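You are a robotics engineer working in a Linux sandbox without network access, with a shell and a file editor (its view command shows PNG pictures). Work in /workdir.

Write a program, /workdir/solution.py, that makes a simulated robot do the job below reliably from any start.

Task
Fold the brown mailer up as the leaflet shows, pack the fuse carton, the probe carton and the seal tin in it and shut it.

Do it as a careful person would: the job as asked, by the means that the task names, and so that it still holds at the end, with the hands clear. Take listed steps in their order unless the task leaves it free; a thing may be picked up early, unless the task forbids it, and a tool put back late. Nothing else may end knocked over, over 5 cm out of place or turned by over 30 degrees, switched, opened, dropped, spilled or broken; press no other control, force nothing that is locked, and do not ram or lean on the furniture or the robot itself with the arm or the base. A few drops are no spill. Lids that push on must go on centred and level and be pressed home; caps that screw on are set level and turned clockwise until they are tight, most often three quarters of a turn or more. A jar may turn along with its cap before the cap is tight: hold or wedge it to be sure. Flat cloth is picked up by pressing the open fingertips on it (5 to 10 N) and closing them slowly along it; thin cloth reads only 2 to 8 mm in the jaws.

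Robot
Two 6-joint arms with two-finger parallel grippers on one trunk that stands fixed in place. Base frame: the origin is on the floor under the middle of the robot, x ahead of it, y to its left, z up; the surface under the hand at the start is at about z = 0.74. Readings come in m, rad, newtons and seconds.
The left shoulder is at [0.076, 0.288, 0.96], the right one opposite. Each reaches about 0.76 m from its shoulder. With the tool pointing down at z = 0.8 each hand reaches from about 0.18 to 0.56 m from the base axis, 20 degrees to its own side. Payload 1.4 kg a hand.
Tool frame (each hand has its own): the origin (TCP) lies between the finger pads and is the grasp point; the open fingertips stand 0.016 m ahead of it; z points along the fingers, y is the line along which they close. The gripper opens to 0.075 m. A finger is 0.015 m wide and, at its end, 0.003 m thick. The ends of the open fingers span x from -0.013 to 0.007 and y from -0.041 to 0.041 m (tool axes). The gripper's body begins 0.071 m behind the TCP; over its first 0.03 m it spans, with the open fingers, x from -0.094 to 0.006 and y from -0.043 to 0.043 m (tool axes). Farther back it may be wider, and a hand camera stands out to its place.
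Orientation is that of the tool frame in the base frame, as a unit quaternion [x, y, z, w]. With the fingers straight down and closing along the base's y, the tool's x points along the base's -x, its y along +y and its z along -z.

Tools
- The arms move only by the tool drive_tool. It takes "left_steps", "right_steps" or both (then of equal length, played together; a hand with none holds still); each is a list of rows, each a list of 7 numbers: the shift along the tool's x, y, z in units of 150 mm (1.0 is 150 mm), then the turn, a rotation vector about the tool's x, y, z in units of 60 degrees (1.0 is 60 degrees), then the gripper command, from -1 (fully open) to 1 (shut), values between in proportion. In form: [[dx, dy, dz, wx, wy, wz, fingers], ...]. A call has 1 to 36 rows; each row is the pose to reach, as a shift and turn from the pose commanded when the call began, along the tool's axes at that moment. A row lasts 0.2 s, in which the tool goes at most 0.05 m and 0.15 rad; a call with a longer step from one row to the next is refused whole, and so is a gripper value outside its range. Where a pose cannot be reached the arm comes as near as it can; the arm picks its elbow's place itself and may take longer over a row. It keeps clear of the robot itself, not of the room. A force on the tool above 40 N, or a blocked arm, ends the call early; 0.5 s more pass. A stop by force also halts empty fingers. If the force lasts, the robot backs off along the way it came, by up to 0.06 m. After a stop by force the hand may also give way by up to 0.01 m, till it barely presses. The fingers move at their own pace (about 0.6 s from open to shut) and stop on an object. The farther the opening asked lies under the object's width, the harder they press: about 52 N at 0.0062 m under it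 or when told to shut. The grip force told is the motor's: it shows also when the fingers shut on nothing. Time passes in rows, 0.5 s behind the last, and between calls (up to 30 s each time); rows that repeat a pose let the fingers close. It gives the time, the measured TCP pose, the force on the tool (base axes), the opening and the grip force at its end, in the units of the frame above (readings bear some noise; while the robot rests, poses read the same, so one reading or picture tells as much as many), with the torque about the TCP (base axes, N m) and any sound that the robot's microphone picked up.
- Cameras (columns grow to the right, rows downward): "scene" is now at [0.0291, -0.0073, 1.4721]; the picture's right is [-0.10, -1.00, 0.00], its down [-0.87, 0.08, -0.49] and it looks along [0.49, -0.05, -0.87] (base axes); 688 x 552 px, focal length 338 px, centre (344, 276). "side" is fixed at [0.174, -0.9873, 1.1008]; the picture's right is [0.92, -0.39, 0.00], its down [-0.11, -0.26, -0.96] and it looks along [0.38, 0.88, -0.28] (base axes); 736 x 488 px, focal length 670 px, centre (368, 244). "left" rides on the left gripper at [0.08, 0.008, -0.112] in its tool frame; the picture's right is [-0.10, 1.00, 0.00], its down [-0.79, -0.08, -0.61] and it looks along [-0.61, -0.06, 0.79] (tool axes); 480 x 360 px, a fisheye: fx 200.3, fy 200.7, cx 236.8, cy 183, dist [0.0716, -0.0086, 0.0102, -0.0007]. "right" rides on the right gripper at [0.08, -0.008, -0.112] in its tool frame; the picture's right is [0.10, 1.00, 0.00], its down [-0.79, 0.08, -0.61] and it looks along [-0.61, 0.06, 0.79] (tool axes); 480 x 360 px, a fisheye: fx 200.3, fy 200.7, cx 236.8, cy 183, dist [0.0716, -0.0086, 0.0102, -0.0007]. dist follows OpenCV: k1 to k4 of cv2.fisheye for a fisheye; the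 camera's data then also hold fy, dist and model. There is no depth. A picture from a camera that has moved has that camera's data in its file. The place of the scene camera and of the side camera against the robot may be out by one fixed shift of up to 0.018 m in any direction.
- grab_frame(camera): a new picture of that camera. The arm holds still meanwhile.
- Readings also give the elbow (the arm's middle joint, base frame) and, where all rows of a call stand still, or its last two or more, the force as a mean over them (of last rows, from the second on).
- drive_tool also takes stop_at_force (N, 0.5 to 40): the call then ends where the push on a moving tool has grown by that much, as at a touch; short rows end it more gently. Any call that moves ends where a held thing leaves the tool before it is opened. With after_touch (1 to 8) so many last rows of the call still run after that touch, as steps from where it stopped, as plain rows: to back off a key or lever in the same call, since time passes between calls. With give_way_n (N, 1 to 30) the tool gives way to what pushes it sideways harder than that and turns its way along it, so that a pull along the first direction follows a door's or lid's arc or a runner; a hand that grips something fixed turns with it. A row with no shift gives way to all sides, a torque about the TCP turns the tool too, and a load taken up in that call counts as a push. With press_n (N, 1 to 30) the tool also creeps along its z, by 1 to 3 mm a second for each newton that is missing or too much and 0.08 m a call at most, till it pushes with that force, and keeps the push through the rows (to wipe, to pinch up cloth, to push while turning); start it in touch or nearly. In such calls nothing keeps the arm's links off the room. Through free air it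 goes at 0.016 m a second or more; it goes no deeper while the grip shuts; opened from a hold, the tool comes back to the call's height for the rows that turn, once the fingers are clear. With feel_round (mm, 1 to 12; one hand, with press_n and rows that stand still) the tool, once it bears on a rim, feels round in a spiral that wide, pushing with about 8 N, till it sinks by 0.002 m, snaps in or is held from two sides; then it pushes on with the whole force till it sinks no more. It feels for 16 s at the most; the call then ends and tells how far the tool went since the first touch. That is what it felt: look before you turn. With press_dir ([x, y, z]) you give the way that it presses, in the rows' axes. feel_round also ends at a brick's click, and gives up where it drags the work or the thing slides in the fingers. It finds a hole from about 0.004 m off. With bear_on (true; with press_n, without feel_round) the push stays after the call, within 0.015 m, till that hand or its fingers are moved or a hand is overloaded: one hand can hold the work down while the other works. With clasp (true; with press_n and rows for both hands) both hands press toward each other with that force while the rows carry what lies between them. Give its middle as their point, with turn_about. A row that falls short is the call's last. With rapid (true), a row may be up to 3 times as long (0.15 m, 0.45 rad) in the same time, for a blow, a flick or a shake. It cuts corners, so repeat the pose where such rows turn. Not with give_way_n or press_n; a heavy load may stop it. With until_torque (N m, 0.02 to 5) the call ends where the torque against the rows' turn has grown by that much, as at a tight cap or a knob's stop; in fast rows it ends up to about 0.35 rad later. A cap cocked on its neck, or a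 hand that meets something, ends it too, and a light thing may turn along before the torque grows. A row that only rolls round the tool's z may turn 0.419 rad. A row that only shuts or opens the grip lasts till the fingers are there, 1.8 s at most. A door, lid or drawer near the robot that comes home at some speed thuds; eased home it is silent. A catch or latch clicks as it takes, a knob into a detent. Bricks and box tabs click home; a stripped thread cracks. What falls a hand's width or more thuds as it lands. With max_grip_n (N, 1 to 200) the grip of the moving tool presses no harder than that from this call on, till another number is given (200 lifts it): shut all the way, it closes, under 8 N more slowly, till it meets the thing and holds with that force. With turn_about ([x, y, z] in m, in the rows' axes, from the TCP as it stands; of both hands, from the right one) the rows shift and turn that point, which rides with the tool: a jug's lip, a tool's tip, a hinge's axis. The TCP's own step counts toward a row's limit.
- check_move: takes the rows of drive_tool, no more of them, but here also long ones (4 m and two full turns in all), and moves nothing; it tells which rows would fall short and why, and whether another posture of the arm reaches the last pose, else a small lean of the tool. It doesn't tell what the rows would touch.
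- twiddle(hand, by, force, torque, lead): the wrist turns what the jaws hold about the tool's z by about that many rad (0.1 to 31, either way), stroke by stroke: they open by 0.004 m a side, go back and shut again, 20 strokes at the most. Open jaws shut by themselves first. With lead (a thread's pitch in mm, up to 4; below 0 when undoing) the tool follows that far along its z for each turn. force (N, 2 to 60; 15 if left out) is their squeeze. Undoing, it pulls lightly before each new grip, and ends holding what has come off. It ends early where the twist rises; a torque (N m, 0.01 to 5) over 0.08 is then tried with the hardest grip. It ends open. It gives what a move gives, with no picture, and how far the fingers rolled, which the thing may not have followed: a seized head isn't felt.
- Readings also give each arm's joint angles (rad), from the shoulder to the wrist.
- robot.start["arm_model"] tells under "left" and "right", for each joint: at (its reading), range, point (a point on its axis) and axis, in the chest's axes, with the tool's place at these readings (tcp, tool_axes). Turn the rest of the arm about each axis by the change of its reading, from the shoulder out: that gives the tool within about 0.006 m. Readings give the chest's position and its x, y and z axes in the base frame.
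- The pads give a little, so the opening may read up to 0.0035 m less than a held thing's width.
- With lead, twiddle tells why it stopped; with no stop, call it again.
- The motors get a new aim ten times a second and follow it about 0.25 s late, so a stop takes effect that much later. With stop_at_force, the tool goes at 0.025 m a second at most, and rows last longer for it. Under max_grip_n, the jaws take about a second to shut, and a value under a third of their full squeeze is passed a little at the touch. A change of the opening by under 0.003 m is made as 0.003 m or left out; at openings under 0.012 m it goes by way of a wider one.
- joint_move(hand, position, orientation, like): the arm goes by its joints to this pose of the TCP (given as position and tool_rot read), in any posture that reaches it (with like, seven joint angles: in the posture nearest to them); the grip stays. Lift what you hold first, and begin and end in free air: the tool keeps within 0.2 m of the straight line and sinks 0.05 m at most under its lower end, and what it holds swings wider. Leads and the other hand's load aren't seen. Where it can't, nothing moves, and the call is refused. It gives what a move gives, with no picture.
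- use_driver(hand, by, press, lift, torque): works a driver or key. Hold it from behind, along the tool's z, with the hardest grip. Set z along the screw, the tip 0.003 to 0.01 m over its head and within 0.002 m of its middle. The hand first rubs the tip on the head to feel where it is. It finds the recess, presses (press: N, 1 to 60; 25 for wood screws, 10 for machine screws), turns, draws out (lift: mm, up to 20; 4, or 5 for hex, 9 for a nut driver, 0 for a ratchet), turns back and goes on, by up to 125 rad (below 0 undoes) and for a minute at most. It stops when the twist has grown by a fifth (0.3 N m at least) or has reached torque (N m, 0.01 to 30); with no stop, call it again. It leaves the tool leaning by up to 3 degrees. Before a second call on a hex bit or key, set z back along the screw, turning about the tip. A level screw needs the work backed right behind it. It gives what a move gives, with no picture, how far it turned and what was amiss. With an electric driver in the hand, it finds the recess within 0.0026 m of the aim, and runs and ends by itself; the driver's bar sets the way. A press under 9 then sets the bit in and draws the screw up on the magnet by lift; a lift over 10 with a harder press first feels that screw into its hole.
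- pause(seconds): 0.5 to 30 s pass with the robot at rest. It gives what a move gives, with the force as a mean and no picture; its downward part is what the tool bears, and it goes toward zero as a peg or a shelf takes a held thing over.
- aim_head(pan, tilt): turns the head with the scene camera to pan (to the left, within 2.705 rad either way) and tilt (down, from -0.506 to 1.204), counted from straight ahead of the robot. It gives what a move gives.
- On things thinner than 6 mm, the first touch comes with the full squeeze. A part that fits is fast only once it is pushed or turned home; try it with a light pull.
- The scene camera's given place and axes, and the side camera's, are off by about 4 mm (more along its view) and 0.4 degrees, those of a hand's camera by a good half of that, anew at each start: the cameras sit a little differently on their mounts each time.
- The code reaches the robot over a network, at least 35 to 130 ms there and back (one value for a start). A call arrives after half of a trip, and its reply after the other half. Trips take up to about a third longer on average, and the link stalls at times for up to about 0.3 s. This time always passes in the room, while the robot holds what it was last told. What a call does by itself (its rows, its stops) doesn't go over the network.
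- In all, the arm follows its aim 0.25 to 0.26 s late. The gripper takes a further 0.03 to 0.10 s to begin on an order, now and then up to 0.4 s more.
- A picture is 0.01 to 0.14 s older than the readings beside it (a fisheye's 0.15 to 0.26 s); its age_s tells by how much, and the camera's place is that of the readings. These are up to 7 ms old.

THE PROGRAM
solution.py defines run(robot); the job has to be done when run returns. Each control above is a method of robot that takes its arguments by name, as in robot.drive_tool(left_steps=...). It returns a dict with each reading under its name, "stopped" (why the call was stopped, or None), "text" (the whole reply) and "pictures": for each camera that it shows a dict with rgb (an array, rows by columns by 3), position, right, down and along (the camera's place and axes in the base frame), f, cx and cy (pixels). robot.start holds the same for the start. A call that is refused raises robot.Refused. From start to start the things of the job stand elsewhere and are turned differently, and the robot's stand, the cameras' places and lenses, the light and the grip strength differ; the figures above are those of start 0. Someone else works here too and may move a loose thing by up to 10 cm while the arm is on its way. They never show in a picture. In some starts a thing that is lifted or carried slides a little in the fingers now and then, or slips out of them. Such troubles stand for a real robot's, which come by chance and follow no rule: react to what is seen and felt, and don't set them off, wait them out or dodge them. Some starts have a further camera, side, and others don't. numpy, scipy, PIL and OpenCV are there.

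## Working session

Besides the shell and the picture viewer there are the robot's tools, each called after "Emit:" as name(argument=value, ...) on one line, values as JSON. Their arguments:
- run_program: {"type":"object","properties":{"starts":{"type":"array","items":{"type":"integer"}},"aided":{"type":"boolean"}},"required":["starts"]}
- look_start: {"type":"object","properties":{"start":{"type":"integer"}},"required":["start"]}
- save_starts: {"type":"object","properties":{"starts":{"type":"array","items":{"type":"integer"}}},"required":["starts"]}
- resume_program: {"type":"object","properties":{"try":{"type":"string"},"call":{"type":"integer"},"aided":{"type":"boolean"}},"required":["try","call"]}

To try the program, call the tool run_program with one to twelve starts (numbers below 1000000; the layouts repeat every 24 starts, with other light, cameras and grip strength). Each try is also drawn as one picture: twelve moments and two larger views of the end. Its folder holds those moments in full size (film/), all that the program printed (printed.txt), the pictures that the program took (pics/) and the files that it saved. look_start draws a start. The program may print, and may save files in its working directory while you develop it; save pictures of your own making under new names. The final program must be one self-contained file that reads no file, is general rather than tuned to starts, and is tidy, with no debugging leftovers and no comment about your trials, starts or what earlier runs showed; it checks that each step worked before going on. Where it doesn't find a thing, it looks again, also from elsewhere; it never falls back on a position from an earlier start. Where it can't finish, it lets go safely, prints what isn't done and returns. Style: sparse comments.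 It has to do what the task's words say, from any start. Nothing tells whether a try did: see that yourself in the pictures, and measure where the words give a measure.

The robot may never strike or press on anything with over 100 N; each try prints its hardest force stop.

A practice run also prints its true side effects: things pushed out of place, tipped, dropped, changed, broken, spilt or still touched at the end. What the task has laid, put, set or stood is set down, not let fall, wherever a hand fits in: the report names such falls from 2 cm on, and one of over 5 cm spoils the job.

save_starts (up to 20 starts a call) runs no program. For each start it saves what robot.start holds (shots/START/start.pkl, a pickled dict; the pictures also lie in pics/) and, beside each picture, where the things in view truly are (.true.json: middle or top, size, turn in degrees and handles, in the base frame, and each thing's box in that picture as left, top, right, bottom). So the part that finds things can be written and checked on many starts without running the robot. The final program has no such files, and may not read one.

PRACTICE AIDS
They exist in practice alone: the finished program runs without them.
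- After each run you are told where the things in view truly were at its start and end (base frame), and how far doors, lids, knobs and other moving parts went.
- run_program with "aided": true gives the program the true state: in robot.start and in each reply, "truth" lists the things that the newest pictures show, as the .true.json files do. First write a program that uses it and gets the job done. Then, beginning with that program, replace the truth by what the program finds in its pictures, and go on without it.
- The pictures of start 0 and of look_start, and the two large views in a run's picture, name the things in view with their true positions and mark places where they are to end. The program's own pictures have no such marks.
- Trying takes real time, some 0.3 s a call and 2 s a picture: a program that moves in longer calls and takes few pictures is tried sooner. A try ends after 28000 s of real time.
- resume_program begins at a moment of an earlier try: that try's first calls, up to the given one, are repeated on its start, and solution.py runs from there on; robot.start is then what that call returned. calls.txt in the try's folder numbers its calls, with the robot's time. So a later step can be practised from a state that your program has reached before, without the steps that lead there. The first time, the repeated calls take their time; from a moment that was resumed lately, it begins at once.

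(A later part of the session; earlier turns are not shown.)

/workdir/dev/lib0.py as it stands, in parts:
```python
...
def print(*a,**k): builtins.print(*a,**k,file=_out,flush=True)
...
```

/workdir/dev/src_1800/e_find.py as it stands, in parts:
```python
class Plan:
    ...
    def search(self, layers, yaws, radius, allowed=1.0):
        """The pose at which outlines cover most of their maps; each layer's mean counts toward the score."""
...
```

```bash
cd /workdir/dev; cat src/z_job.py
```

```text
PIVOT = vec(0, 55, 0)
BLANK = np.vstack([ring for _, ring in RIMS.values()])
WORK_ZONE = block((200, 600), (-365, 330), [BENCH])


class Job(Packer):
    """The job, step by step; each step is checked in pictures and repeated where it fell short."""

    station = None

    def step(self, what, act, check, tries=3):
        left = 3 * tries
        while left > 0:
            try:
                self.keep_station()
                act()
            except Moved:
                left -= 1
                continue
            except Failed as trouble:
                print(f"Trying to {what}: {trouble}.")
                self.park()
            left -= 3
            self.note(what)
            try:
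                done = check()
            except Failed:
                self.park()
                done = check()
            if done:
                return
        raise Failed(f"could not {what}")

    def shows(self, arm, crease, least, low, high, **more):
        return self.look("scene", arm.name, scan={crease: (low, high)}, **more).angles[crease] >= least

    def from_side(self, arm, **more):
        """Looks at the mailer with a hand's camera from that hand's side."""
        self.free(arm)
        self.travel(arm, aim_at(self.box.at(-arm.side * 200, -20, 160), *self.axes(arm.side, (10, 40, 190)), OPEN))
        return self.look("scene", arm.name, **more)

    def survey(self):
        self.park()
        for pan in (0.0, 0.35, -0.35, 0.0):
            self.rig.take(self.robot.aim_head(pan=pan, tilt=1.05))
            pic = self.eyes.picture("scene")
            self.box = self.box or find_blank([pic])
            self.stand = find_stand(pic) if self.stand is None else self.stand
            if self.box and self.stand is not None:
                break
        else:
            raise Failed("could not find the blank and the leaflet's stand")
        if pan:
            self.rig.take(self.robot.aim_head(pan=0.0, tilt=1.05))
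        self.look(shift=20)
        self.calibrate(6)
        self.park()
        self.look()
        pic = self.pics[0]
        self.stand = next(T for T in (find_stand(pic), self.stand) if T is not None)
        near, left = find_bench(pic)
        self.limits = (near, near + 560), (apply(self.stand, BOARD[0] * EX)[1] - 40, left)
        self.standing = stand_balls(self.stand)
        for item in self.items:
            self.seek(item)

    def clearance(self, T, things):
        """How far the flat blank keeps from things and from the robot, and its middle from the bench's near edge."""
        rim, low = apply(T, BLANK), things[things[:, 2] < BENCH + 15]
        return min(apart(balls(rim, 0), low), rim[:, 0].min() - 85, apply(T, PIVOT)[0] - self.limits[0][0] - 45)

    def first_station(self):
        poses = [flat_pose(385, y, 180) for y in range(37, 120, 10)]
        return max(poses, key=lambda T: min(self.clearance(T, self.standing), 28))

    def course(self, goal, things):
        """Poses that take the flat blank to a goal, clear of things and within easy reach (A* on a lattice)."""
        def placed(cell):
            R = rot(EZ, yaw_of(goal) + 7.5 * cell[2])
            return pose(apply(goal, PIVOT) + 15 * vec(*cell[:2], 0) - R @ PIVOT, R)

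        def length(cell):
            return hypot(15 * cell[0], 15 * cell[1], 25 * cell[2])

        x, y, _ = (apply(self.box.T, PIVOT) - apply(goal, PIVOT)) / 15
        queue, ways = [(0, 0, (round(x), round(y), round(wrap(yaw_of(self.box.T) - yaw_of(goal)) / 7.5)), None)], {None: []}
        while (0, 0, 0) not in ways:
            _, cost, cell, before = heappop(queue)
            if cell in ways:
                continue
            T = placed(cell)
            ways[cell] = ways[before] + [T]
            toll = 1 + (max(0, 45 - self.clearance(T, things)) / 12) ** 2 + (hypot(*apply(T, PIVOT)[:2] - (380, 30)) / 130) ** 2
            for move in product((-1, 0, 1), repeat=3):
                after = (cell[0] + move[0], cell[1] + move[1], (cell[2] + move[2] + 24) % 48 - 24)
                total = cost + toll * length(move)
                if after not in ways:
                    heappush(queue, (total + length(after), total, after, cell))
        return ways[0, 0, 0]

    def clear_bench(self):
        """Sets the items aside that lie where the blank will pass or the hands will work."""
        swept = [apply(T, 1.12 * BLANK) for T in self.course(self.first_station(), self.standing)]
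        zone = ConvexHull(np.vstack([WORK_ZONE] + swept)[:, :2]).equations

        def clear(item):
            return (item.corners()[:, :2] @ zone[:, :2].T + zone[:, 2]).max(1).min() > 0

        def seen_clear(item):
            self.park()
            self.seek(item)
            return clear(item)

        for item in sorted(self.items, key=lambda item: item.T[0, 3]):
            if not clear(item):
                self.step(f"set the {item.name} aside", lambda: self.set_aside(self.known(item), zone),
                          partial(seen_clear, item), 5)

    def known(self, item):
        if item.T is None:
            self.seek(item)
        return item

    def slide_toward(self, goal):
        """One leg of the way on which the mailer, still mostly flat, is slid to a pose."""
        start, things, (left, right) = self.box.T, self.fixtures, self.rig.arms.values()
        flat = self.box.angles["back"] < 20
        course = self.course(goal, things) if flat else swing(start, goal, PIVOT)
        shifts = [apply(T, PIVOT) - apply(start, PIVOT) for T in course]
        too_far = (i for i, T in enumerate(course) if np.linalg.norm(shifts[i]) > 200 or gap(start, T)[1] > 62)
        last = next(too_far, len(course)) - 1
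        picks = sorted({last * k // 4 for k in (4, 3, 2)}, reverse=True)
        legs = [(i, course[i], [left, right]) for i in picks]
        legs += [(i, pose(shifts[i]) @ start, arms) for i in picks for arms in ([left, right], [left], [right])]
        for i, end, arms in legs + [(last // 4, course[last // 4], [left, right])]:
            poses = swing(start, end, PIVOT)
            need = min([18] + [self.clearance(T, things) - 4 for T in [start] + course[:i + 1]])
            if max(gap(start, end)) < 2 or flat and min(self.clearance(T, things) for T in poses) < need:
                continue
            if self.slide(poses, arms):
                return
        raise Failed("no place on the card suits the fingers")

    def bring(self, goal, near=14.0):
        """Moves the mailer to a pose by the means that suit its state."""
        def there():
            shift, turn = gap(self.box.T, goal)
            return max(shift, 3.5 * turn) < near + 4 * max(len(legs) - 4, 0)

        def leg():
            legs.append(self.box.T)
            if self.box.angles["front"] > 55:
                right_only = self.box.angles["outer-"] < 80 < self.box.angles["outer+"]
                self.hold_wall(self.rig.right if right_only else self.rig.left, 0, goal)
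            else:
                self.slide_toward(goal)

        def seen_there():
            self.park()
            self.look(shift=20)
            return there()

        self.station, legs = None, []
        if not there():
            self.step("move the mailer", leg, seen_there, 10)
        self.station = goal

    def keep_station(self):
        if self.station is not None and self.box.angles["lid"] < 30:
            shift, turn = gap(self.box.T, self.station)
            if shift > 35 or turn > 12:
                self.park()
                self.bring(self.station)

    def raise_back(self):
        """With the lid to the right: starts the front wall and the tuck flap, and folds the back wall up."""
        left, right = self.rig.arms.values()

        def start_front():
            self.hold(right, -25, -15, self.axes(-1, (-80, 50, 180)), 16)
            self.pry(left, "front", (-25, -129.3), {"front": 52}, 10, self.axes(-1, (90, 9, 180), (90, -5, 180)))

        def start_tuck():
            self.hold(left, 0, 195, self.axes(-1, (110, 55, 200)), 14)
            self.pry(right, "tuck", (0, TUCK_END), {"tuck": 46}, 10, self.axes(-1, (-90, 9, 180), (-90, -5, 180)))

        def lift_back():
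            self.hold(left, 0, 20, self.axes(-1, (80, 50, 180)), 14)
            angles = np.linspace(self.box.angles["back"], 85, 12)
            way = self.get_under(right, "back", "tuck", (0, TUCK_END - 18), angles, self.axes(-1, (-90, 50, 180)), {"lid": 7})
            self.fold_along(right, way, angles, "back", 0)

        def crease_back():
            self.hold(left, 0, -48, self.axes(-1, (73, 65, 173)), 16, self.box.but({"back": LIMIT, "front": 0}))
            keys = self.axes(-1, (-87, 73, -170), (-90, 45, 180), (-49, 26, -173))
            self.crease(right, "back", "lid", (0, 200), keys, 20, bent={"lid": self.box.angles["lid"] + 5})
            self.withdraw(left, self.box.dir(0, -25, 25))
            self.park(left)

        flaps = {"lid": 4, "tuck": 4}
        self.step("start the front wall", start_front, partial(self.shows, left, "front", 11, 0, 40), 4)
        self.step("start the tuck flap", start_tuck, partial(self.shows, right, "tuck", 11, 0, 30), 4)
        self.step("lift the back wall", lift_back, partial(self.shows, right, "back", 20, 0, 60, loose=flaps))
        self.step("fold the back wall", crease_back, partial(self.shows, right, "back", 68, 20, 100, loose=flaps))

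    def turn_to_front(self):
        goal = flat_pose(440, 0, -90)

        def turned():
            self.park()
            return gap(self.look(shift=20, loose={"back": 4, "lid": 3, "front": 3}).T, goal)[1] < 25

        self.station = None
        self.step("turn the mailer", lambda: self.lead_by_tuck(self.rig.right, pose(-6 * EX) @ goal), turned, 2)
        self.bring(goal, 22.0)

    def raise_front(self):
        left, right = self.rig.arms.values()

        def crease_front():
            self.hold(left, 0, 26, self.axes(1, (16, 31, 167)), 14, *[self.box.but({"front": a}) for a in (105, 120, 138)])
            angles = np.linspace(self.box.angles["front"], 138, 12)
            keys = self.axes(1, (97, 35, -37), (130, 65, -46), (169, 69, 36))
            self.fold_along(right, self.get_under(right, "front", "front", (69, -116), angles, keys), angles, "front", 20)

        self.step("fold the front wall", crease_front, partial(self.shows, right, "front", 55, 0, 81, loose={"back": 4}))

    def fold_ears(self, arm):
        m = -arm.side

        def fold(wall, ear):
            self.hold(self.rig.other(arm), -m * 15, 0, self.axes(m, (2, 40, 181)), 12)
            if wall == "front":
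                y, end, keys = -84, 128, self.axes(m, (170, 60, -56), (158, 57, -76), (169, 40, -90))
            else:
                y, end, keys = 84, LIMIT, self.axes(m, (167, 59, -87), (131, 38, -102), (108, 29, -113))
            self.crease(arm, ear, ear, (m * 140, y), keys, 5, end, {wall: self.box.angles[wall] + 2}, 0.7)

        def folded(ear):
            return self.from_side(arm, scan={ear: (0, 100)}, loose={"front": 3, "back": 3}).angles[ear] >= 55

        for wall in ("front", "back"):
            ear = wall + "_ear" + SIDE[m]
            self.step(f"fold the {arm.name} {wall} ear", partial(fold, wall, ear), partial(folded, ear))

    def roll_side(self, arm):
        m, other = -arm.side, self.rig.other(arm)
        outer, top, inner = list(rolled(m))[:3]
        clicks, first = self.rig.clicks, self.box.angles["outer" + SIDE[-m]] < 80

        def hold_floor():
            self.hold(other, -m * 15, 0, self.axes(m, (12, 37, 175)), 15, self.box, self.box.but({outer: 100, inner: 80}))

        def start():
            hold_floor()
            self.pry(arm, inner, (m * EDGE_X, 0), {inner: 46}, 9, self.axes(m, (110, 25, -90), (90, 30, -90)))

        def lift():
            hold_floor()
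            angles = np.r_[np.linspace(self.box.angles[outer], 88, 10), 90, 90, 90]
            bent, widths = {inner: 11, top: np.r_[[20] * 10, 32, 44, 56]}, np.r_[[36] * 9, 32, 24, 12, 4]
            keys = self.axes(m, (168, 53, -94), (161, 50, -96), (148, 48, -103), (150, 64, -100))
            self.fold_along(arm, self.get_under(arm, outer, inner, (m * 222, 0), angles, keys, bent, widths), angles, outer, 3)
            self.box = self.box.but({top: 26, inner: 5})

        def lifted():
            guesses = [{outer: a, top: 26 if a > 25 else 8} for a in range(0, 61, 4)]
            return self.look("scene", arm.name, guesses=guesses, loose={outer: 4, top: 2}).angles[outer] >= 30

        def unknowns():
            folds = ((26, 5), (38, 30), (40, 62), (53, 42), (53, 62))
            guesses = [{outer: 88, top: 72, inner: 105}]
            guesses += [{outer: a, top: b, inner: c} for a in (35, 43, 51, 59) for b, c in folds]
            return dict(guesses=guesses, loose={outer: 5, top: 3, inner: 8, "front": 4, "back": 4})

        def right_walls():
            for wall in WALLS:
                self.right_wall(other, -m, wall)

        def roll():
            self.free(other)
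            if first:
                right_walls()
                self.hold(other, -m * 55, 0, self.axes(m, (30, 20, 180)), 13)
            else:
                self.hold_wall(other, -m)
            if self.from_side(arm, **unknowns()).angles[outer] > 80:
                above = self.astride(arm, m, 36.0)
                self.approach(arm, above, 55 * EZ - 30 * above.T[:3, 2])
            elif not self.roll_in(arm, m):
                raise Failed("the wall stuck")
            if self.seat(arm, m) and first:
                right_walls()

        def locked():
            self.park()
            if self.rig.clicks >= clicks + 2:
                self.box = self.box.but(rolled(m) | {"front": 87, "back": 87})
                return self.look(loose={"front": 2, "back": 2})
            if self.box.angles[outer] > 80:
                self.box = self.box.but(dict(zip(rolled(m), (51, 45, 62, 81, 81))))
            self.look(**unknowns())
            return False

        self.step(f"start the {arm.name} side", start, partial(self.shows, arm, inner, 8, 0, 40, loose={outer: 3}), 7)
        self.step(f"lift the {arm.name} side", lift, lifted)
        self.step(f"roll the {arm.name} side in", roll, locked, 4)

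    def fill(self):
        def seen_packed(item):
            self.park()
            self.look()
            self.seek(item)
            return item.packed

        self.bring(flat_pose(390, 0, -90))
        for item, places in zip(self.items, ((-34, -42), (17, -4), (55, 48))):
            self.seek(item)
            self.step(f"pack the {item.name}", lambda: self.pack(self.known(item), *places), partial(seen_packed, item), 5)

    def shut(self):
        left, right = self.rig.arms.values()

        def fold_wing(arm):
            m = -arm.side
            self.hold_wall(self.rig.other(arm), 0)
            self.look("scene", self.rig.other(arm).name)
            self.fold_wing(arm, m, self.axes(m, (175, 59, -105), (166, 65, -84), (132, 75, -78)))

        def square(wing):
            self.park()
            return self.look(scan={wing: (0, 120)}, loose={"lid": 6, "tuck": 4, wing: 6}).angles[wing] >= 90

        def tuck_in():
            self.park(right)
            if self.box.angles["lid"] < 33:
                self.lower_lid(left, self.axes(-1, (180, 45, -90)), 76)
                self.look("scene", "left", scan={"lid": (0, 60)}, loose={"tuck": 8})
            self.back_up(left, self.axes(1, (-15, 52, 180)))
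            self.tuck_in(right)

        def tucked():
            if left.engaged:
                self.withdraw(left)
            shapes = (20, 60), (32, 60), (42, 60), (50, 68), (60, 105), (70, 102), (80, 96)
            guesses = [{"lid": a, "tuck": b} for a, b in shapes]
            angle = self.from_side(left, guesses=guesses, loose={"lid": 8, "tuck": 8}).angles["tuck"]
            self.park(left)
            return angle > 85

        def closed():
            self.park()
            self.look()
            angle = self.from_side(left, scan={"lid": (30, 92)}).angles["lid"]
            self.park()
            return angle > 84

        for arm in (right, left):
            self.step(f"fold the {arm.name} wing", partial(fold_wing, arm), partial(square, "wing" + SIDE[-arm.side]))
        self.step("fold the tuck flap", lambda: self.fold_tuck(left, self.axes(-1, (180, 45, -90))),
                  partial(self.shows, left, "tuck", 48, 10, 80, loose={"lid": 8}))
        self.step("tuck the flap in", tuck_in, tucked, 4)
        self.step("press the lid shut", lambda: self.press_shut(right, self.axes(1, (140, 35, -40)), 10), closed)

    def stages(self):
        left, right = self.rig.arms.values()
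        return [
            ("finding the things", self.survey),
            ("making room", self.clear_bench),
            ("placing the blank", lambda: self.bring(self.first_station())),
            ("calibrating", lambda: self.calibrate(3)),
            ("the back wall", self.raise_back),
            ("turning the mailer", self.turn_to_front),
            ("the front wall", self.raise_front),
            ("the right ears", lambda: self.fold_ears(right)),
            ("the left ears", lambda: self.fold_ears(left)),
            ("the right side", lambda: self.roll_side(right)),
            ("the left side", lambda: self.roll_side(left)),
            ("packing", self.fill),
            ("shutting the lid", self.shut),
        ]


def run(robot):
    job = Job(robot)
    stages = job.stages()
    try:
        while stages:
            stages[0][1]()
            stages.pop(0)
        print("The mailer is folded, packed and shut.")
    except Exception as trouble:
        print(f"Stopped: {trouble}. Not done: {', '.join(name for name, _ in stages)}.")
        try:
            job.park()
        except (Failed, robot.Refused):
            print("The hands could not be taken back.")
```

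```bash
cd /workdir/dev; cat harness.py; cat f.sh; cat mk.sh; cat ed.py; cat devsol.py
```

```text
# development harness: exec'd by solution.py during experiments
import builtins
exec(open('/workdir/dev/env.py').read())
_out=open('out.txt','w')
def log(*a): builtins.print(*a,file=_out,flush=True)
class Proxy:
    def __init__(s,robot,n=0): s._r=robot; s.start=robot.start; s.n=n; s.Refused=robot.Refused; s.rec=[]; s.truth=robot.start.get('truth'); s.t=robot.start.get('time_s',0)
    def __getattr__(s,k):
        f=getattr(s._r,k)
        def call(**a):
            r=f(**a); s.n+=1; s.t=r.get('time_s',s.t)
            if r.get('truth'): s.truth=r['truth']
            s.rec.append((s.n,k,a,r))
            if k in('drive_tool','pause','joint_move'):
                for l in r['text'].split('\n'):
                    if not any(w in l for w in('_position','_rot','_force:','_torque','_width','_joint','_elbow','chest','head pan','time_s','joints allow','mean force','mean torque','stops so far')): log(f'   ![{s.n}]',l[:220])
            return r
        return call
    def save(s): pickle.dump((s.start,s.rec),open('log.pkl','wb'))
import signal,threading
def watchdog(seconds):
    def bark():
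        import faulthandler
        log('WATCHDOG'); faulthandler.dump_traceback(file=_out); os._exit(3)
    t=threading.Timer(seconds,bark); t.daemon=True; t.start()
watchdog(float(os.environ.get('DOG',6000)))
def checkpoint(job,name,**extra):
    r=job.robot; job.robot=job.rig.robot=None; pics=job.__dict__.pop('pics',None)
    pickle.dump((r.n,dump_state(job),extra),open(f'cp_{name}.pkl','wb')); job.robot=job.rig.robot=r; job.pics=pics; log(f'== checkpoint {name} call {r.n} t={r.t:.0f}')
def dump_state(o):
    if type(o).__name__ in('Bench','Folder','Job','Rig','Eyes','Arm','Aim','Mailer','Chain','Item'): return ('OBJ',type(o).__name__,{k:dump_state(v) for k,v in vars(o).items() if k not in('rig','left','right','reply') or type(o).__name__ in('Bench','Folder','Job')})
    if isinstance(o,dict): return {k:dump_state(v) for k,v in o.items()}
    if isinstance(o,list): return [dump_state(v) for v in o]
    return o
def load_state(o):
    if isinstance(o,tuple) and len(o)==3 and isinstance(o[0],str) and o[0]=='OBJ':
        c=globals().get('Job',Folder) if o[1] in('Bench','Folder','Job') else globals()[o[1]];x=c.__new__(c);x.__dict__.update({k:load_state(v) for k,v in o[2].items()});return x
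    if isinstance(o,dict): return {k:load_state(v) for k,v in o.items()}
    if isinstance(o,list): return [load_state(v) for v in o]
    return o
def restore(robot,path):
    n,state,extra=pickle.load(open('/workdir/runs/'+path+'.pkl','rb'));job=load_state(state)
    job.robot=job.rig.robot=Proxy(robot,n);job.eyes.rig=job.rig;job.rig.left,job.rig.right=job.rig.arms.values();job.extra=extra;Rig.job=job;job.rig.__dict__.setdefault('clicks',0);job.rig.recovering=False;job.__dict__.setdefault('perhaps',[]);[a.__dict__.setdefault('unsure',False) for a in job.rig.arms.values()];return job
def tell(job,tag='',cam='scene',grab=True):
    if grab: job.robot.grab_frame(camera=cam)
    T={t['name']:t for t in job.robot.truth};b=T.get('brown mailer',{})
    log(f'[{job.robot.n}]',tag,'box',[round(1000*v) for v in b.get('centre',[])],b.get('yaw'),b.get('tilt'),' '.join(f"{SHORT[k[13:]]}={t['now']:.0f}" for k,t in T.items() if 'now' in t and abs(t['now'])>.6))
    return {SHORT[k[13:]]:t['now'] for k,t in T.items() if 'now' in t}
def say(job,arm,tag=''):
    B=inv(job.box.T);R=B[:3,:3]
    log(f'[{job.robot.n}]',tag,arm.name[0],'at',apply(B,arm.spot()),'off',R@(arm.spot()-arm.aim.spot()),'push',R@arm.push(),'felt',-R@arm.felt[:3],'w %.1f'%arm.width)
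def _note(job,tag,arm=None,cam=None):
    if arm: say(job,arm,tag)
    if not arm and tag!='found': log(f'[{job.robot.n}] -- {tag}')
    if not job.robot.truth: return
    if tag=='found':
        T={t['name']:t for t in job.robot.truth}
        log(f'[{job.robot.n}] found',' | '.join(f"{i.name[:4]} "+('None' if i.T is None else f"{i.T[:2,3]} {yaw_of(i.T):.0f}{' IN'+str(apply(inv(job.box.T),i.T[:3,3])) if i.packed else ''}")+(f" ({[round(1000*v) for v in T[i.name]['centre']]} {T[i.name].get('yaw')} {T[i.name].get('tilt')})" if i.name in T else '') for i in job.items))
    elif arm and not os.environ.get('QUICK'): tell(job,tag,cam or arm.name)
Folder.note=_note
print=log
def drive(robot,first=0,last=99,cp=None,prepare=None):
    import traceback
    job=restore(robot,cp) if cp else Job(Proxy(robot));t0=time.time()
    Rig.job=job
    if prepare: prepare(job)
    try:
        for i,(name,f) in enumerate(job.stages()):
            if first<=i<=last:
                f();checkpoint(job,str(i+1));log('== DONE',i,name,f'real {time.time()-t0:.0f}')
                if i==0: log('stand',job.stand[:2,3],yaw_of(job.stand),'limits',np.array(job.limits).ravel(),'doubt',[round(job.eyes.doubt(a,a.chain.ik(pose((400,0,760),axes(-EZ,-EX)))),1) for a in job.rig.arms.values()])
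    except Exception as e:
        log('== FAILED',name,repr(e)); log(''.join(traceback.format_tb(e.__traceback__)[-1 if isinstance(e,Failed) else -4:]))
        try: job.robot.grab_frame(camera='side' if 'side' in job.robot.start['pictures'] else 'scene'); job.park()
        except Exception as e: log('park',repr(e))
    return job
_stroke=Bench.stroke
def stance_of(job,R,mirror=1):
    z,x=job.box.T[:3,:3].T@R[:,2],job.box.T[:3,:3].T@R[:,0];c=x-z*x[2]/z[2]
    return tuple(int(round(v)) for v in(np.degrees(np.arctan2(z[1],mirror*z[0])),np.degrees(np.arccos(-z[2])),np.degrees(np.arctan2(c[1],mirror*c[0]))))
def _logged_stroke(job,arm,stations,keys,*a,**k):
    way=None
    try: way=_stroke(job,arm,stations,keys,*a,**k);return way
    finally:
        if job.last_room[0]<4 or job.last_room[1]>25:
            log('   stroke',arm.name,'room %.0f bend %.0f'%job.last_room,[stance_of(job,R) for R in keys],'->',way and [stance_of(job,way[int(round(i))].T[:3,:3]) for i in np.linspace(0,len(way)-1,len(keys))])
            if os.environ.get('WHY'):
                for (p,th),R in zip(stations,between(keys,len(stations))): log('      ',stance_of(job,R),why(job,arm,p(R),th))
            if os.environ.get('SEARCH'): search(job,arm,stations,keys)
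def why(job,arm,aim,things):
    q=arm.chain.ik(aim.T)
    if q is None: return 'no ik'
    S=Shape(arm.chain,q,aim.width);return 'joints %.0f furn %.0f stand %.0f other %.0f all %.0f'%(3*arm.chain.slack(q),S.from_furniture(False),S.from_balls(job.standing),S.from_balls(job.rig.other(arm).shape().balls()+(0,0,0,14)),S.from_balls(things))
def search(job,arm,stations,keys):
    rng=np.random.default_rng(0);idx=np.linspace(0,len(stations)-1,len(keys)).round().astype(int);found=[]
    def rooms(ks): return [job.room(arm,p(R),th) for (p,th),R in zip(stations,between(ks,len(stations)))]
    log('      nominal',np.array(rooms(keys)))
    for i,R0 in zip(idx,keys):
        c=[]
        for _ in range(1500):
            R=job.axes(1,(rng.uniform(-180,180),75*rng.random()**.7,rng.uniform(-180,180)))[0];r=job.room(arm,stations[i][0](R),stations[i][1])
            c.append((min(r,16)-.03*gap(pose(R=R),pose(R=R0))[1],round(r),stance_of(job,R)))
        log('      key',i,[x[1:] for x in sorted(c,reverse=True)[:4]])
Bench.stroke=_logged_stroke
def compare(job,tag=''):
    T={t['name']:t for t in job.robot.truth or []};tr={SHORT[k[13:]]:t['now'] for k,t in T.items() if 'now' in t};b=job.box
    log(f'[{job.robot.n}] fit {tag} m={b.match:.2f} s={b.sight:.2f} n={sum(b.seen.values()):.0f}',b.T[:3,3],'%.1f'%yaw_of(b.T),'| true',[round(1000*v) for v in T.get('brown mailer',{}).get('centre',[])],T.get('brown mailer',{}).get('yaw'),' '.join(f'{k}={b.angles[k]:.0f}~{b.doubt[k]:.0f}({tr.get(k,np.nan):.0f})' for k in b.doubt if b.doubt[k]>1.5 or abs(b.angles[k]-tr.get(k,b.angles[k]))>3 or k in job.asked))
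    for p in job.pics: cv2.imwrite(f'fit_{job.robot.n}_{p.name}.jpg',overlay(p,b,2)[...,::-1],[cv2.IMWRITE_JPEG_QUALITY,88])
_look=Bench.look
def _logged_look(job,*a,**k):
    b=_look(job,*a,**k);job.asked=list(k.get('scan') or [])+list(k.get('loose') or [])
    compare(job)
    return b
Bench.look=_logged_look

_travel=Rig.travel
def _logged_travel(rig,arm,goal,things,margin=15.):
    try: return _travel(rig,arm,goal,things,margin)
    except Failed:
        for tag,aim in(('from',arm.aim),('to',goal)):
            q=arm.chain.ik(aim.T)
            if q is None: log('   travel',tag,'no ik',aim.T[:3,3]); continue
            S=Shape(arm.chain,q,aim.width);log('   travel',tag,aim.T[:3,3],np.degrees(q).round(),'slack %.0f furn %.0f things %.0f partner %.0f'%(arm.chain.slack(q),S.from_furniture(),S.from_balls(np.vstack(things)),S.from_balls(rig.other(arm).shape().balls())))
        raise
Rig.travel=_logged_travel

_drive=Rig.drive
def _logged_drive(rig,steps,options):
    text=_drive(rig,steps,options)
    if text is not None and 'held thing' not in text:
        job=rig.job;row=re.search(r'row (\d+)',text);row=int(row[1])-1 if row else -1
        for arm,own in steps.items():
            S=Shape(arm.chain,arm.read_q+arm.offset,arm.width);aim,_,C=own[min(row,len(own)-1)];qc=arm.chain.ik(C);qa=arm.chain.ik(aim.T)
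            log('     stop',arm.name,'tip',apply(S.T,TIP).round(),'aim',apply(aim.T,TIP).round(),'cmd',apply(C,TIP).round(),'q',np.degrees(arm.read_q).round(),'qc',None if qc is None else np.degrees(qc).round(),'furn %.0f stand %.0f fix %.0f other %.0f'%(S.from_furniture(False),S.from_balls(job.standing),S.from_balls(job.fixtures),S.from_balls(rig.other(arm).shape().balls())),'felt',arm.felt[:3].round(),[f.name for f in __import__('traceback').extract_stack() if 'src' in f.filename][-6:-3])
    return text
Rig.drive=_logged_drive
def both(job,tag,arm,s='+',cams=None):
    a={}
    for cam in cams or (arm.name,'scene'):
        job.robot.grab_frame(camera=cam)
        a|={SHORT[t['name'][13:]]:t['now'] for t in job.robot.truth or [] if 'now' in t}
    B=inv(job.box.T);g=lambda k:'%.0f'%a[k] if k in a else '.'
    p=apply(B@arm.chain.fk(arm.read_q+arm.offset),PALM_EDGE);f=B[:3,:3]@arm.push()
    log(f"[{job.robot.n}] {tag}: palm {p[0]:.1f} {p[1]:.1f} {p[2]:.2f} push {f[0]:.0f} {f[1]:.0f} {f[2]:.0f} w {arm.width:.1f} sq {arm.squeeze:.0f} o/t/i {g('outer'+s)}/{g('top'+s)}/{g('inner'+s)} ears {g('front_ear'+s)},{g('back_ear'+s)} f/b {g('front')},{g('back')}")
    return a
#!/bin/bash
sed -e 's/front_ear[+-]=[0-9-]*//g; s/back_ear[+-]=[0-9-]*//g; s/inner[+-]=[0-9-]*//g; s/outer[+-]=[0-9-]*//g; s/top[+-]=[0-9-]*//g; s/  */ /g' | cut -c1-200
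#!/bin/bash
# mock several starts, two at a time
cd /workdir/dev; printf '%s\n' "$@" | xargs -P2 -I{} sh -c 'SOL=/workdir/dev/devsol.py OMP_NUM_THREADS=1 DOG=400 timeout 420 python3 mock.py {} 2>&1 | grep -v "^stand\|stroke.*room [0-9]" | tail -6 | sed "s/^/{}: /" > /tmp/mk_{}.txt'; for s in "$@"; do cat /tmp/mk_$s.txt; done
def sub(f,a,b):
    p=f if '/' in f else '/workdir/dev/src/'+f;s=open(p).read();assert s.count(a)==1,(f,a,s.count(a));open(p,'w').write(s.replace(a,b))
def cut(f,a,z,b):
    p=f if '/' in f else '/workdir/dev/src/'+f;s=open(p).read();assert s.count(a)==1,(f,a,s.count(a));i=s.index(a);j=s.index(z,i) if z else len(s);open(p,'w').write(s[:i]+b+s[j:])
exec(open('/workdir/dev/harness.py').read())
def run(robot): drive(robot)
```

```bash
cd /workdir/runs; ls 067_start137; sed -n 92,108p 067_start137/calls.txt | cut -c1-200; echo; sed -n 385,422p 067_start137/calls.txt | cut -c1-200; cat 067_start137/printed.txt
```

```text
calls.txt
film
film.png
pics
printed.txt
solution.py
92 168.1 s grab_frame
93 168.2 s grab_frame
94 169.7 s drive_tool
95 175.4 s drive_tool
96 176.7 s drive_tool
97 178.3 s drive_tool
98 189.0 s drive_tool
99 190.3 s pause
100 191.3 s drive_tool
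101 193.3 s drive_tool
102 196.9 s drive_tool
103 197.7 s joint_move
104 202.2 s drive_tool
105 203.1 s joint_move
106 203.1 s grab_frame
107 206.6 s drive_tool
108 206.6 s grab_frame

385 833.9 s drive_tool
386 837.5 s drive_tool
387 838.8 s pause
388 841.3 s drive_tool
389 842.9 s drive_tool
390 846.0 s drive_tool
391 847.6 s drive_tool
392 851.4 s drive_tool
393 854.6 s drive_tool
394 856.1 s drive_tool
395 859.9 s drive_tool
396 863.1 s drive_tool
397 864.7 s drive_tool
398 868.4 s drive_tool
399 871.7 s drive_tool
400 873.3 s drive_tool
401 875.7 s drive_tool
402 877.7 s drive_tool
403 881.1 s drive_tool
404 881.8 s joint_move
405 883.2 s drive_tool
406 885.4 s drive_tool
407 886.5 s drive_tool
408 888.8 s drive_tool
409 890.7 s drive_tool
410 893.5 s drive_tool
411 894.9 s drive_tool
412 897.3 s drive_tool
413 898.4 s drive_tool
414 900.2 s drive_tool
415 902.2 s drive_tool
416 906.2 s drive_tool
417 908.8 s drive_tool
418 914.1 s drive_tool
419 919.1 s drive_tool
420 919.9 s joint_move
421 919.9 s grab_frame
422 927.9 s drive_tool
The mailer is folded, packed and shut.
```

```bash
cd /workdir/runs; grep -h -A2 "   !\[.*stopped" 064_start*/out.txt | grep -v "held thing" | grep "stopped\|  stop " | cut -c1-330 | head -60
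```

```text
   ![478] stopped in row 13 (left hand): the force on the tool passed its limit at 40 N (the readings are from after the stop); the commanded pose is now the measured one
     stop left tip [460. 104. 757.] aim [463. 105. 757.] cmd [353. 145. 667.] q [ 32.  34. 119.  -8. 108.  29.] qc [ 33.  44. 123.   2. 106.  31.] furn 45 stand 362 fix 233 other 57 felt [-5.  2. 40.] ['roll', 'seat', 'bear']
   ![102] stopped in row 5 (left hand): the arm was blocked; the commanded pose is now the measured one
     stop left tip [619.  71. 751.] aim [616.  72. 746.] cmd [557. 101. 664.] q [ 28.  58.  95. -21.  97. -79.] qc [ 28.  62.  96. -12.  95. -77.] furn 31 stand 164 fix 164 other 109 felt [ 1. -0. -0.] ['step', 'leg', 'slide_toward']
     stop right tip [ 363. -116.  745.] aim [ 366. -114.  746.] cmd [ 335. -125.  725.] q [ 33.  28. 126.   7.  90.   0.] qc [ 33.  31. 127.   8.  90.   0.] furn 41 stand 241 fix 225 other 110 felt [-1.  0.  2.] ['step', 'leg', 'slide_toward']
   ![104] stopped in row 11 (left hand): the arm was blocked; the commanded pose is now the measured one
     stop left tip [599.  65. 752.] aim [595.  67. 746.] cmd [514.  95. 655.] q [ 29.  56. 101. -26.  97. -78.] qc [ 30.  59. 104. -13.  93. -76.] furn 31 stand 175 fix 175 other 122 felt [ 1. -0. -0.] ['step', 'leg', 'slide_toward']
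     stop right tip [ 360. -130.  746.] aim [ 357. -134.  746.] cmd [ 312. -165.  724.] q [ 30.  25. 130.   4.  89.  -0.] qc [ 30.  28. 133.  10.  92.  -1.] furn 34 stand 248 fix 214 other 127 felt [ 0.  0. -1.] ['step', 'leg', 'slide_toward']
   ![557] stopped in row 13 (left hand): the arm was blocked; the commanded pose is now the measured one
     stop left tip [463.  89. 756.] aim [463.  90. 757.] cmd [351. 131. 663.] q [ 33.  36. 117.  -7. 106.  31.] qc [ 34.  46. 121.   4. 104.  32.] furn 43 stand 424 fix 278 other 60 felt [-4.  2. 37.] ['roll', 'seat', 'bear']
   ![68] stopped in row 22 (right hand): the force on the tool changed by as much as was asked; the commanded pose now lies on the row's line, as far along as the tool got
     stop left tip [441. 239. 747.] aim [426. 240. 744.] cmd [364. 233. 714.] q [  2.  29. 129.  -1.  86.  76.] qc [  3.  31. 133.   7.  87.  73.] furn 67 stand 469 fix 153 other 297 felt [-0. -0.  2.] ['step', 'leg', 'slide_toward']
     stop right tip [ 417. -166.  741.] aim [ 497. -181.  746.] cmd [ 495. -195.  727.] q [16. 43. 99. 35. 83.  3.] qc [14. 47. 96. 19. 91.  1.] furn 70 stand 225 fix 206 other 284 felt [ 1.  0. -1.] ['step', 'leg', 'slide_toward']
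   ![560] stopped in row 13 (left hand): the arm was blocked; the commanded pose is now the measured one
     stop left tip [468.  96. 759.] aim [470.  97. 757.] cmd [360. 133. 664.] q [ 33.  35. 117.  -9. 108.  28.] qc [ 34.  45. 121.   1. 105.  29.] furn 45 stand 365 fix 286 other 56 felt [-5.  3. 39.] ['roll', 'seat', 'bear']
   ![102] stopped in row 22 (right hand): the force on the tool passed its limit at 40 N (the readings are from after the stop); the commanded pose is now the measured one
     stop left tip [370. 318. 743.] aim [368. 323. 744.] cmd [310. 314. 717.] q [-11.  20. 146.  -9.  87.  70.] qc [-12.  22. 148.  -0.  90.  68.] furn 64 stand 432 fix 43 other 262 felt [-1.  0.  2.] ['step', 'leg', 'slide_toward']
     stop right tip [545. -60. 744.] aim [543. -64. 744.] cmd [525. -63. 712.] q [ 31.  56.  77.  28.  92. -71.] qc [ 31.  59.  77.  28.  89. -72.] furn 65 stand 41 fix 41 other 252 felt [ 2.  1. -0.] ['step', 'leg', 'slide_toward']
   ![258] stopped in row 5 (right hand): the force on the tool passed its limit at 40 N (the readings are from after the stop); the commanded pose is now the measured one
     stop right tip [312. -72. 754.] aim [336. -73. 752.] cmd [340. -56. 761.] q [ 58.  23. 141. -17. 114. -21.] qc [ 55.  26. 139. -21. 113. -23.] furn -3 stand 485 fix 358 other 44 felt [-1.  1. -0.] ['step', 'crease_front', 'get_under']
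   ![430] stopped in row 2 (right hand): the force on the tool passed its limit at 69 N (the readings are from after the stop); the commanded pose is now the measured one
     stop right tip [472. -85. 759.] aim [471. -88. 757.] cmd [ 368. -125.  666.] q [ 35.  36. 115.  -9. 110.  22.] qc [ 36.  46. 118.   2. 107.  23.] furn 42 stand 325 fix 320 other 13 felt [1. 0. 1.] ['roll', 'seat', 'bear']
   ![85] stopped in row 20 (right hand): the arm was blocked (hand on something outside); the commanded pose is now the measured one
     stop left tip [484. 151. 744.] aim [480. 152. 744.] cmd [460. 162. 718.] q [ 25.  40. 109.  14.  92. -75.] qc [ 25.  42. 109.  14.  91. -75.] furn 65 stand 345 fix 180 other 190 felt [-0. -1. -0.] ['step', 'leg', 'slide_toward']
     stop right tip [ 511. -176.  745.] aim [ 513. -176.  746.] cmd [ 427. -188.  671.] q [  9.  44. 133. -45.  84.  78.] qc [  9.  46. 136. -32.  85.  75.] furn 27 stand 81 fix 81 other 197 felt [ 1.  1. -0.] ['step', 'leg', 'slide_toward']
   ![81] stopped in row 13 (right hand): the arm was blocked; the commanded pose is now the measured one
     stop left tip [342. 171. 745.] aim [338. 171. 744.] cmd [320. 197. 730.] q [ 34.  20. 145.  -7.  95. -70.] qc [ 33.  22. 146.  -2.  96. -69.] furn 56 stand 454 fix 71 other 178 felt [ 0. -1.  0.] ['step', 'leg', 'slide_toward']
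     stop right tip [ 585. -113.  749.] aim [ 585. -118.  746.] cmd [ 519. -141.  673.] q [ 26.  51. 110. -35.  96. -80.] qc [ 26.  55. 112. -21.  95. -77.] furn 28 stand 95 fix 95 other 177 felt [-1. -0.  0.] ['step', 'leg', 'slide_toward']
   ![412] stopped in row 2 (right hand): the force on the tool passed its limit at 66 N (the readings are from after the stop); the commanded pose is now the measured one
     stop right tip [472. -85. 758.] aim [470. -87. 757.] cmd [ 368. -127.  665.] q [ 34.  37. 114.  -8. 111.  26.] qc [ 35.  47. 118.   4. 107.  27.] furn 42 stand 241 fix 241 other 14 felt [2. 0. 4.] ['roll', 'seat', 'bear']
   ![464] stopped in row 2 (right hand): the force on the tool passed its limit at 70 N (the readings are from after the stop); the commanded pose is now the measured one
     stop right tip [473. -89. 758.] aim [471. -90. 757.] cmd [ 358. -147.  663.] q [ 32.  37. 115.  -5. 110.  27.] qc [ 33.  47. 119.   6. 107.  28.] furn 42 stand 75 fix 75 other 14 felt [1. 1. 2.] ['roll', 'seat', 'bear']
```

```bash
cd /workdir/runs; for d in 064_start*; do echo "=== $d"; grep -h "\] \(astride\|shut\|pressed\|eased\) \|click\|stopped in row.*limit" $d/out.txt | python3 -c "
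import sys,re
out=[]
for l in sys.stdin:
    m=re.match(r'\[(\d+)\] (\w+) ([lr]) at \[(.*?)\] off \[(.*?)\] push \[(.*?)\].* w (\S+)',l)
    if m: 
        out.append(('\n' if m[2]=='astride' else '')+f'{m[2][:3]}{m[3] if m[2]==\"astride\" else \"\"} z{float(m[5].split()[2]):.1f}')
    elif 'box' in l:
        s='+' if len([o for o in out if 'astl' in o])==0 else '-'
        a=dict(re.findall(r'(\w+[+-])=(\S+)',l)); out.append(f'({a.get(\"top\"+s)}/{a.get(\"inner\"+s)})')
    elif 'click' in l: out.append('CLICK'*l.count('click'))
    else: out.append('STOP'+re.search(r'at (\d+) N',l)[1])
print(' '.join(out))
"; done
```

```text
=== 064_start1

astr z5.5 (57/105) shu z-0.3 (59/120) pre z-4.9 (60/120) eas z-6.4 (73/100) shu z-1.6 (68/112) pre z-6.5 (73/107) CLICKCLICK eas z-7.9 (84/96) 
astl z2.3 (98/64) shu z2.2 (72/108) pre z-1.8 (73/107) CLICKCLICK eas z-7.6 (94/86)
=== 064_start10

astr z2.7 (57/106) shu z1.5 (62/118) pre z-0.8 (62/118) eas z-2.2 (73/100) shu z1.1 (69/111) pre z-2.0 (73/107) CLICKCLICK eas z-3.2 (84/97) 
astl z-2.7 (90/74) shu z-0.9 (74/106) STOP40 pre z-1.8 (76/104) CLICKCLICK eas z-6.1 (91/88)
=== 064_start13

astr z3.0 (58/105) shu z0.2 (61/119) pre z-3.4 (61/119) eas z-4.4 (70/105) shu z-0.4 (65/115) pre z-4.9 (70/110) eas z-4.6 (70/109) shu z-0.7 (69/110) pre z-5.7 (79/100) CLICKCLICK eas z-6.9 (87/93) 
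astl z1.0 (91/72) shu z1.1 (72/108) pre z-1.5 (73/107) CLICKCLICK eas z-3.7 (92/87)
=== 064_start14

astr z4.0 (53/109) shu z1.4 (58/122) pre z-5.0 (60/120) eas z-5.9 (70/107) shu z-0.5 (69/111) pre z-6.4 (74/106) CLICKCLICK eas z-7.5 (84/97) 
astl z2.3 (95/68) CLICKCLICK shu z-0.0 (81/100) pre z-7.0 (81/100) eas z-8.2 (91/88)
=== 064_start20

astr z4.7 (53/109) shu z2.0 (57/122) pre z-3.1 (59/121) eas z-4.3 (73/99) shu z1.0 (65/115) pre z-4.3 (73/108) CLICKCLICK eas z-5.5 (82/99) 
astl z-4.1 (87/79) shu z-2.3 (74/106) pre z-7.0 (74/106) CLICKCLICK eas z-9.2 (91/88)
=== 064_start21

astr z2.3 (56/107) shu z1.2 (60/120) pre z-1.0 (60/120) eas z-2.4 (72/100) shu z0.1 (69/111) pre z-2.5 (75/106) CLICKCLICK eas z-4.1 (86/94) 
astl z-3.2 (91/73) shu z-1.3 (78/102) CLICKCLICK pre z-3.3 (80/100) eas z-6.0 (91/89)
=== 064_start22

astr z3.0 (54/109) shu z0.4 (57/122) pre z-2.0 (58/121) eas z-3.6 (71/104) shu z-1.0 (68/110) pre z-3.3 (71/109) eas z-3.3 (69/110) shu z-0.5 (68/112) pre z-3.8 (77/103) CLICKCLICK eas z-5.0 (86/94) 
astl z-0.9 (87/79) shu z0.4 (79/102) CLICKCLICK pre z-1.1 (80/100) eas z-5.0 (91/89)
=== 064_start23
STOP40 
astr z5.1 (46/118) shu z0.8 (57/122) pre z-3.0 (60/120) eas z-4.0 (69/106) shu z-0.9 (68/112) pre z-4.4 (73/107) CLICKCLICK eas z-5.8 (84/96) 
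astl z5.8 (98/64) shu z3.4 (79/101) CLICKCLICK pre z-2.3 (80/101) eas z-5.5 (94/86)
=== 064_start3
STOP40 
astr z7.0 (49/112) shu z3.6 (57/123) pre z-2.9 (59/121) STOP69 eas z-6.8 (70/104) shu z-1.7 (66/114) pre z-6.8 (69/111) eas z-7.2 (70/109) shu z-2.0 (69/111) pre z-7.2 (70/111) eas z-7.5 (70/109) shu z-2.0 (69/111) pre z-7.6 (73/107) CLICKCLICK eas z-8.8 (82/98) 
astl z0.3 (70/109) shu z1.1 (72/108) pre z-1.0 (72/108) CLICKCLICK eas z-3.4 (92/88)
=== 064_start5

astr z0.8 (63/102) shu z-1.1 (67/113) pre z-3.5 (67/113) eas z-4.1 (74/97) shu z-1.7 (70/110) pre z-3.8 (73/107) CLICKCLICK eas z-5.4 (85/95) 
astl z3.1 (96/66) shu z3.3 (74/107) pre z0.1 (74/106) CLICKCLICK eas z-4.4 (94/86)
=== 064_start6

astr z4.6 (52/111) shu z2.9 (57/123) pre z-3.0 (59/121) STOP66 eas z-2.6 (71/102) shu z-1.6 (69/111) pre z-7.0 (72/108) CLICKCLICK eas z-8.2 (81/99) 
astl z4.7 (98/64) shu z4.0 (74/106) pre z-0.8 (75/105) CLICKCLICK eas z-7.3 (94/86)
=== 064_start7

astr z4.8 (52/110) shu z2.8 (57/122) pre z-1.1 (59/120) STOP70 eas z-3.0 (67/106) shu z-1.5 (68/112) pre z-4.8 (72/108) CLICKCLICK eas z-6.1 (84/96) 
astl z0.2 (78/101) CLICKCLICK shu z-1.3 (82/99) pre z-5.7 (82/99) eas z-7.0 (91/88)
```

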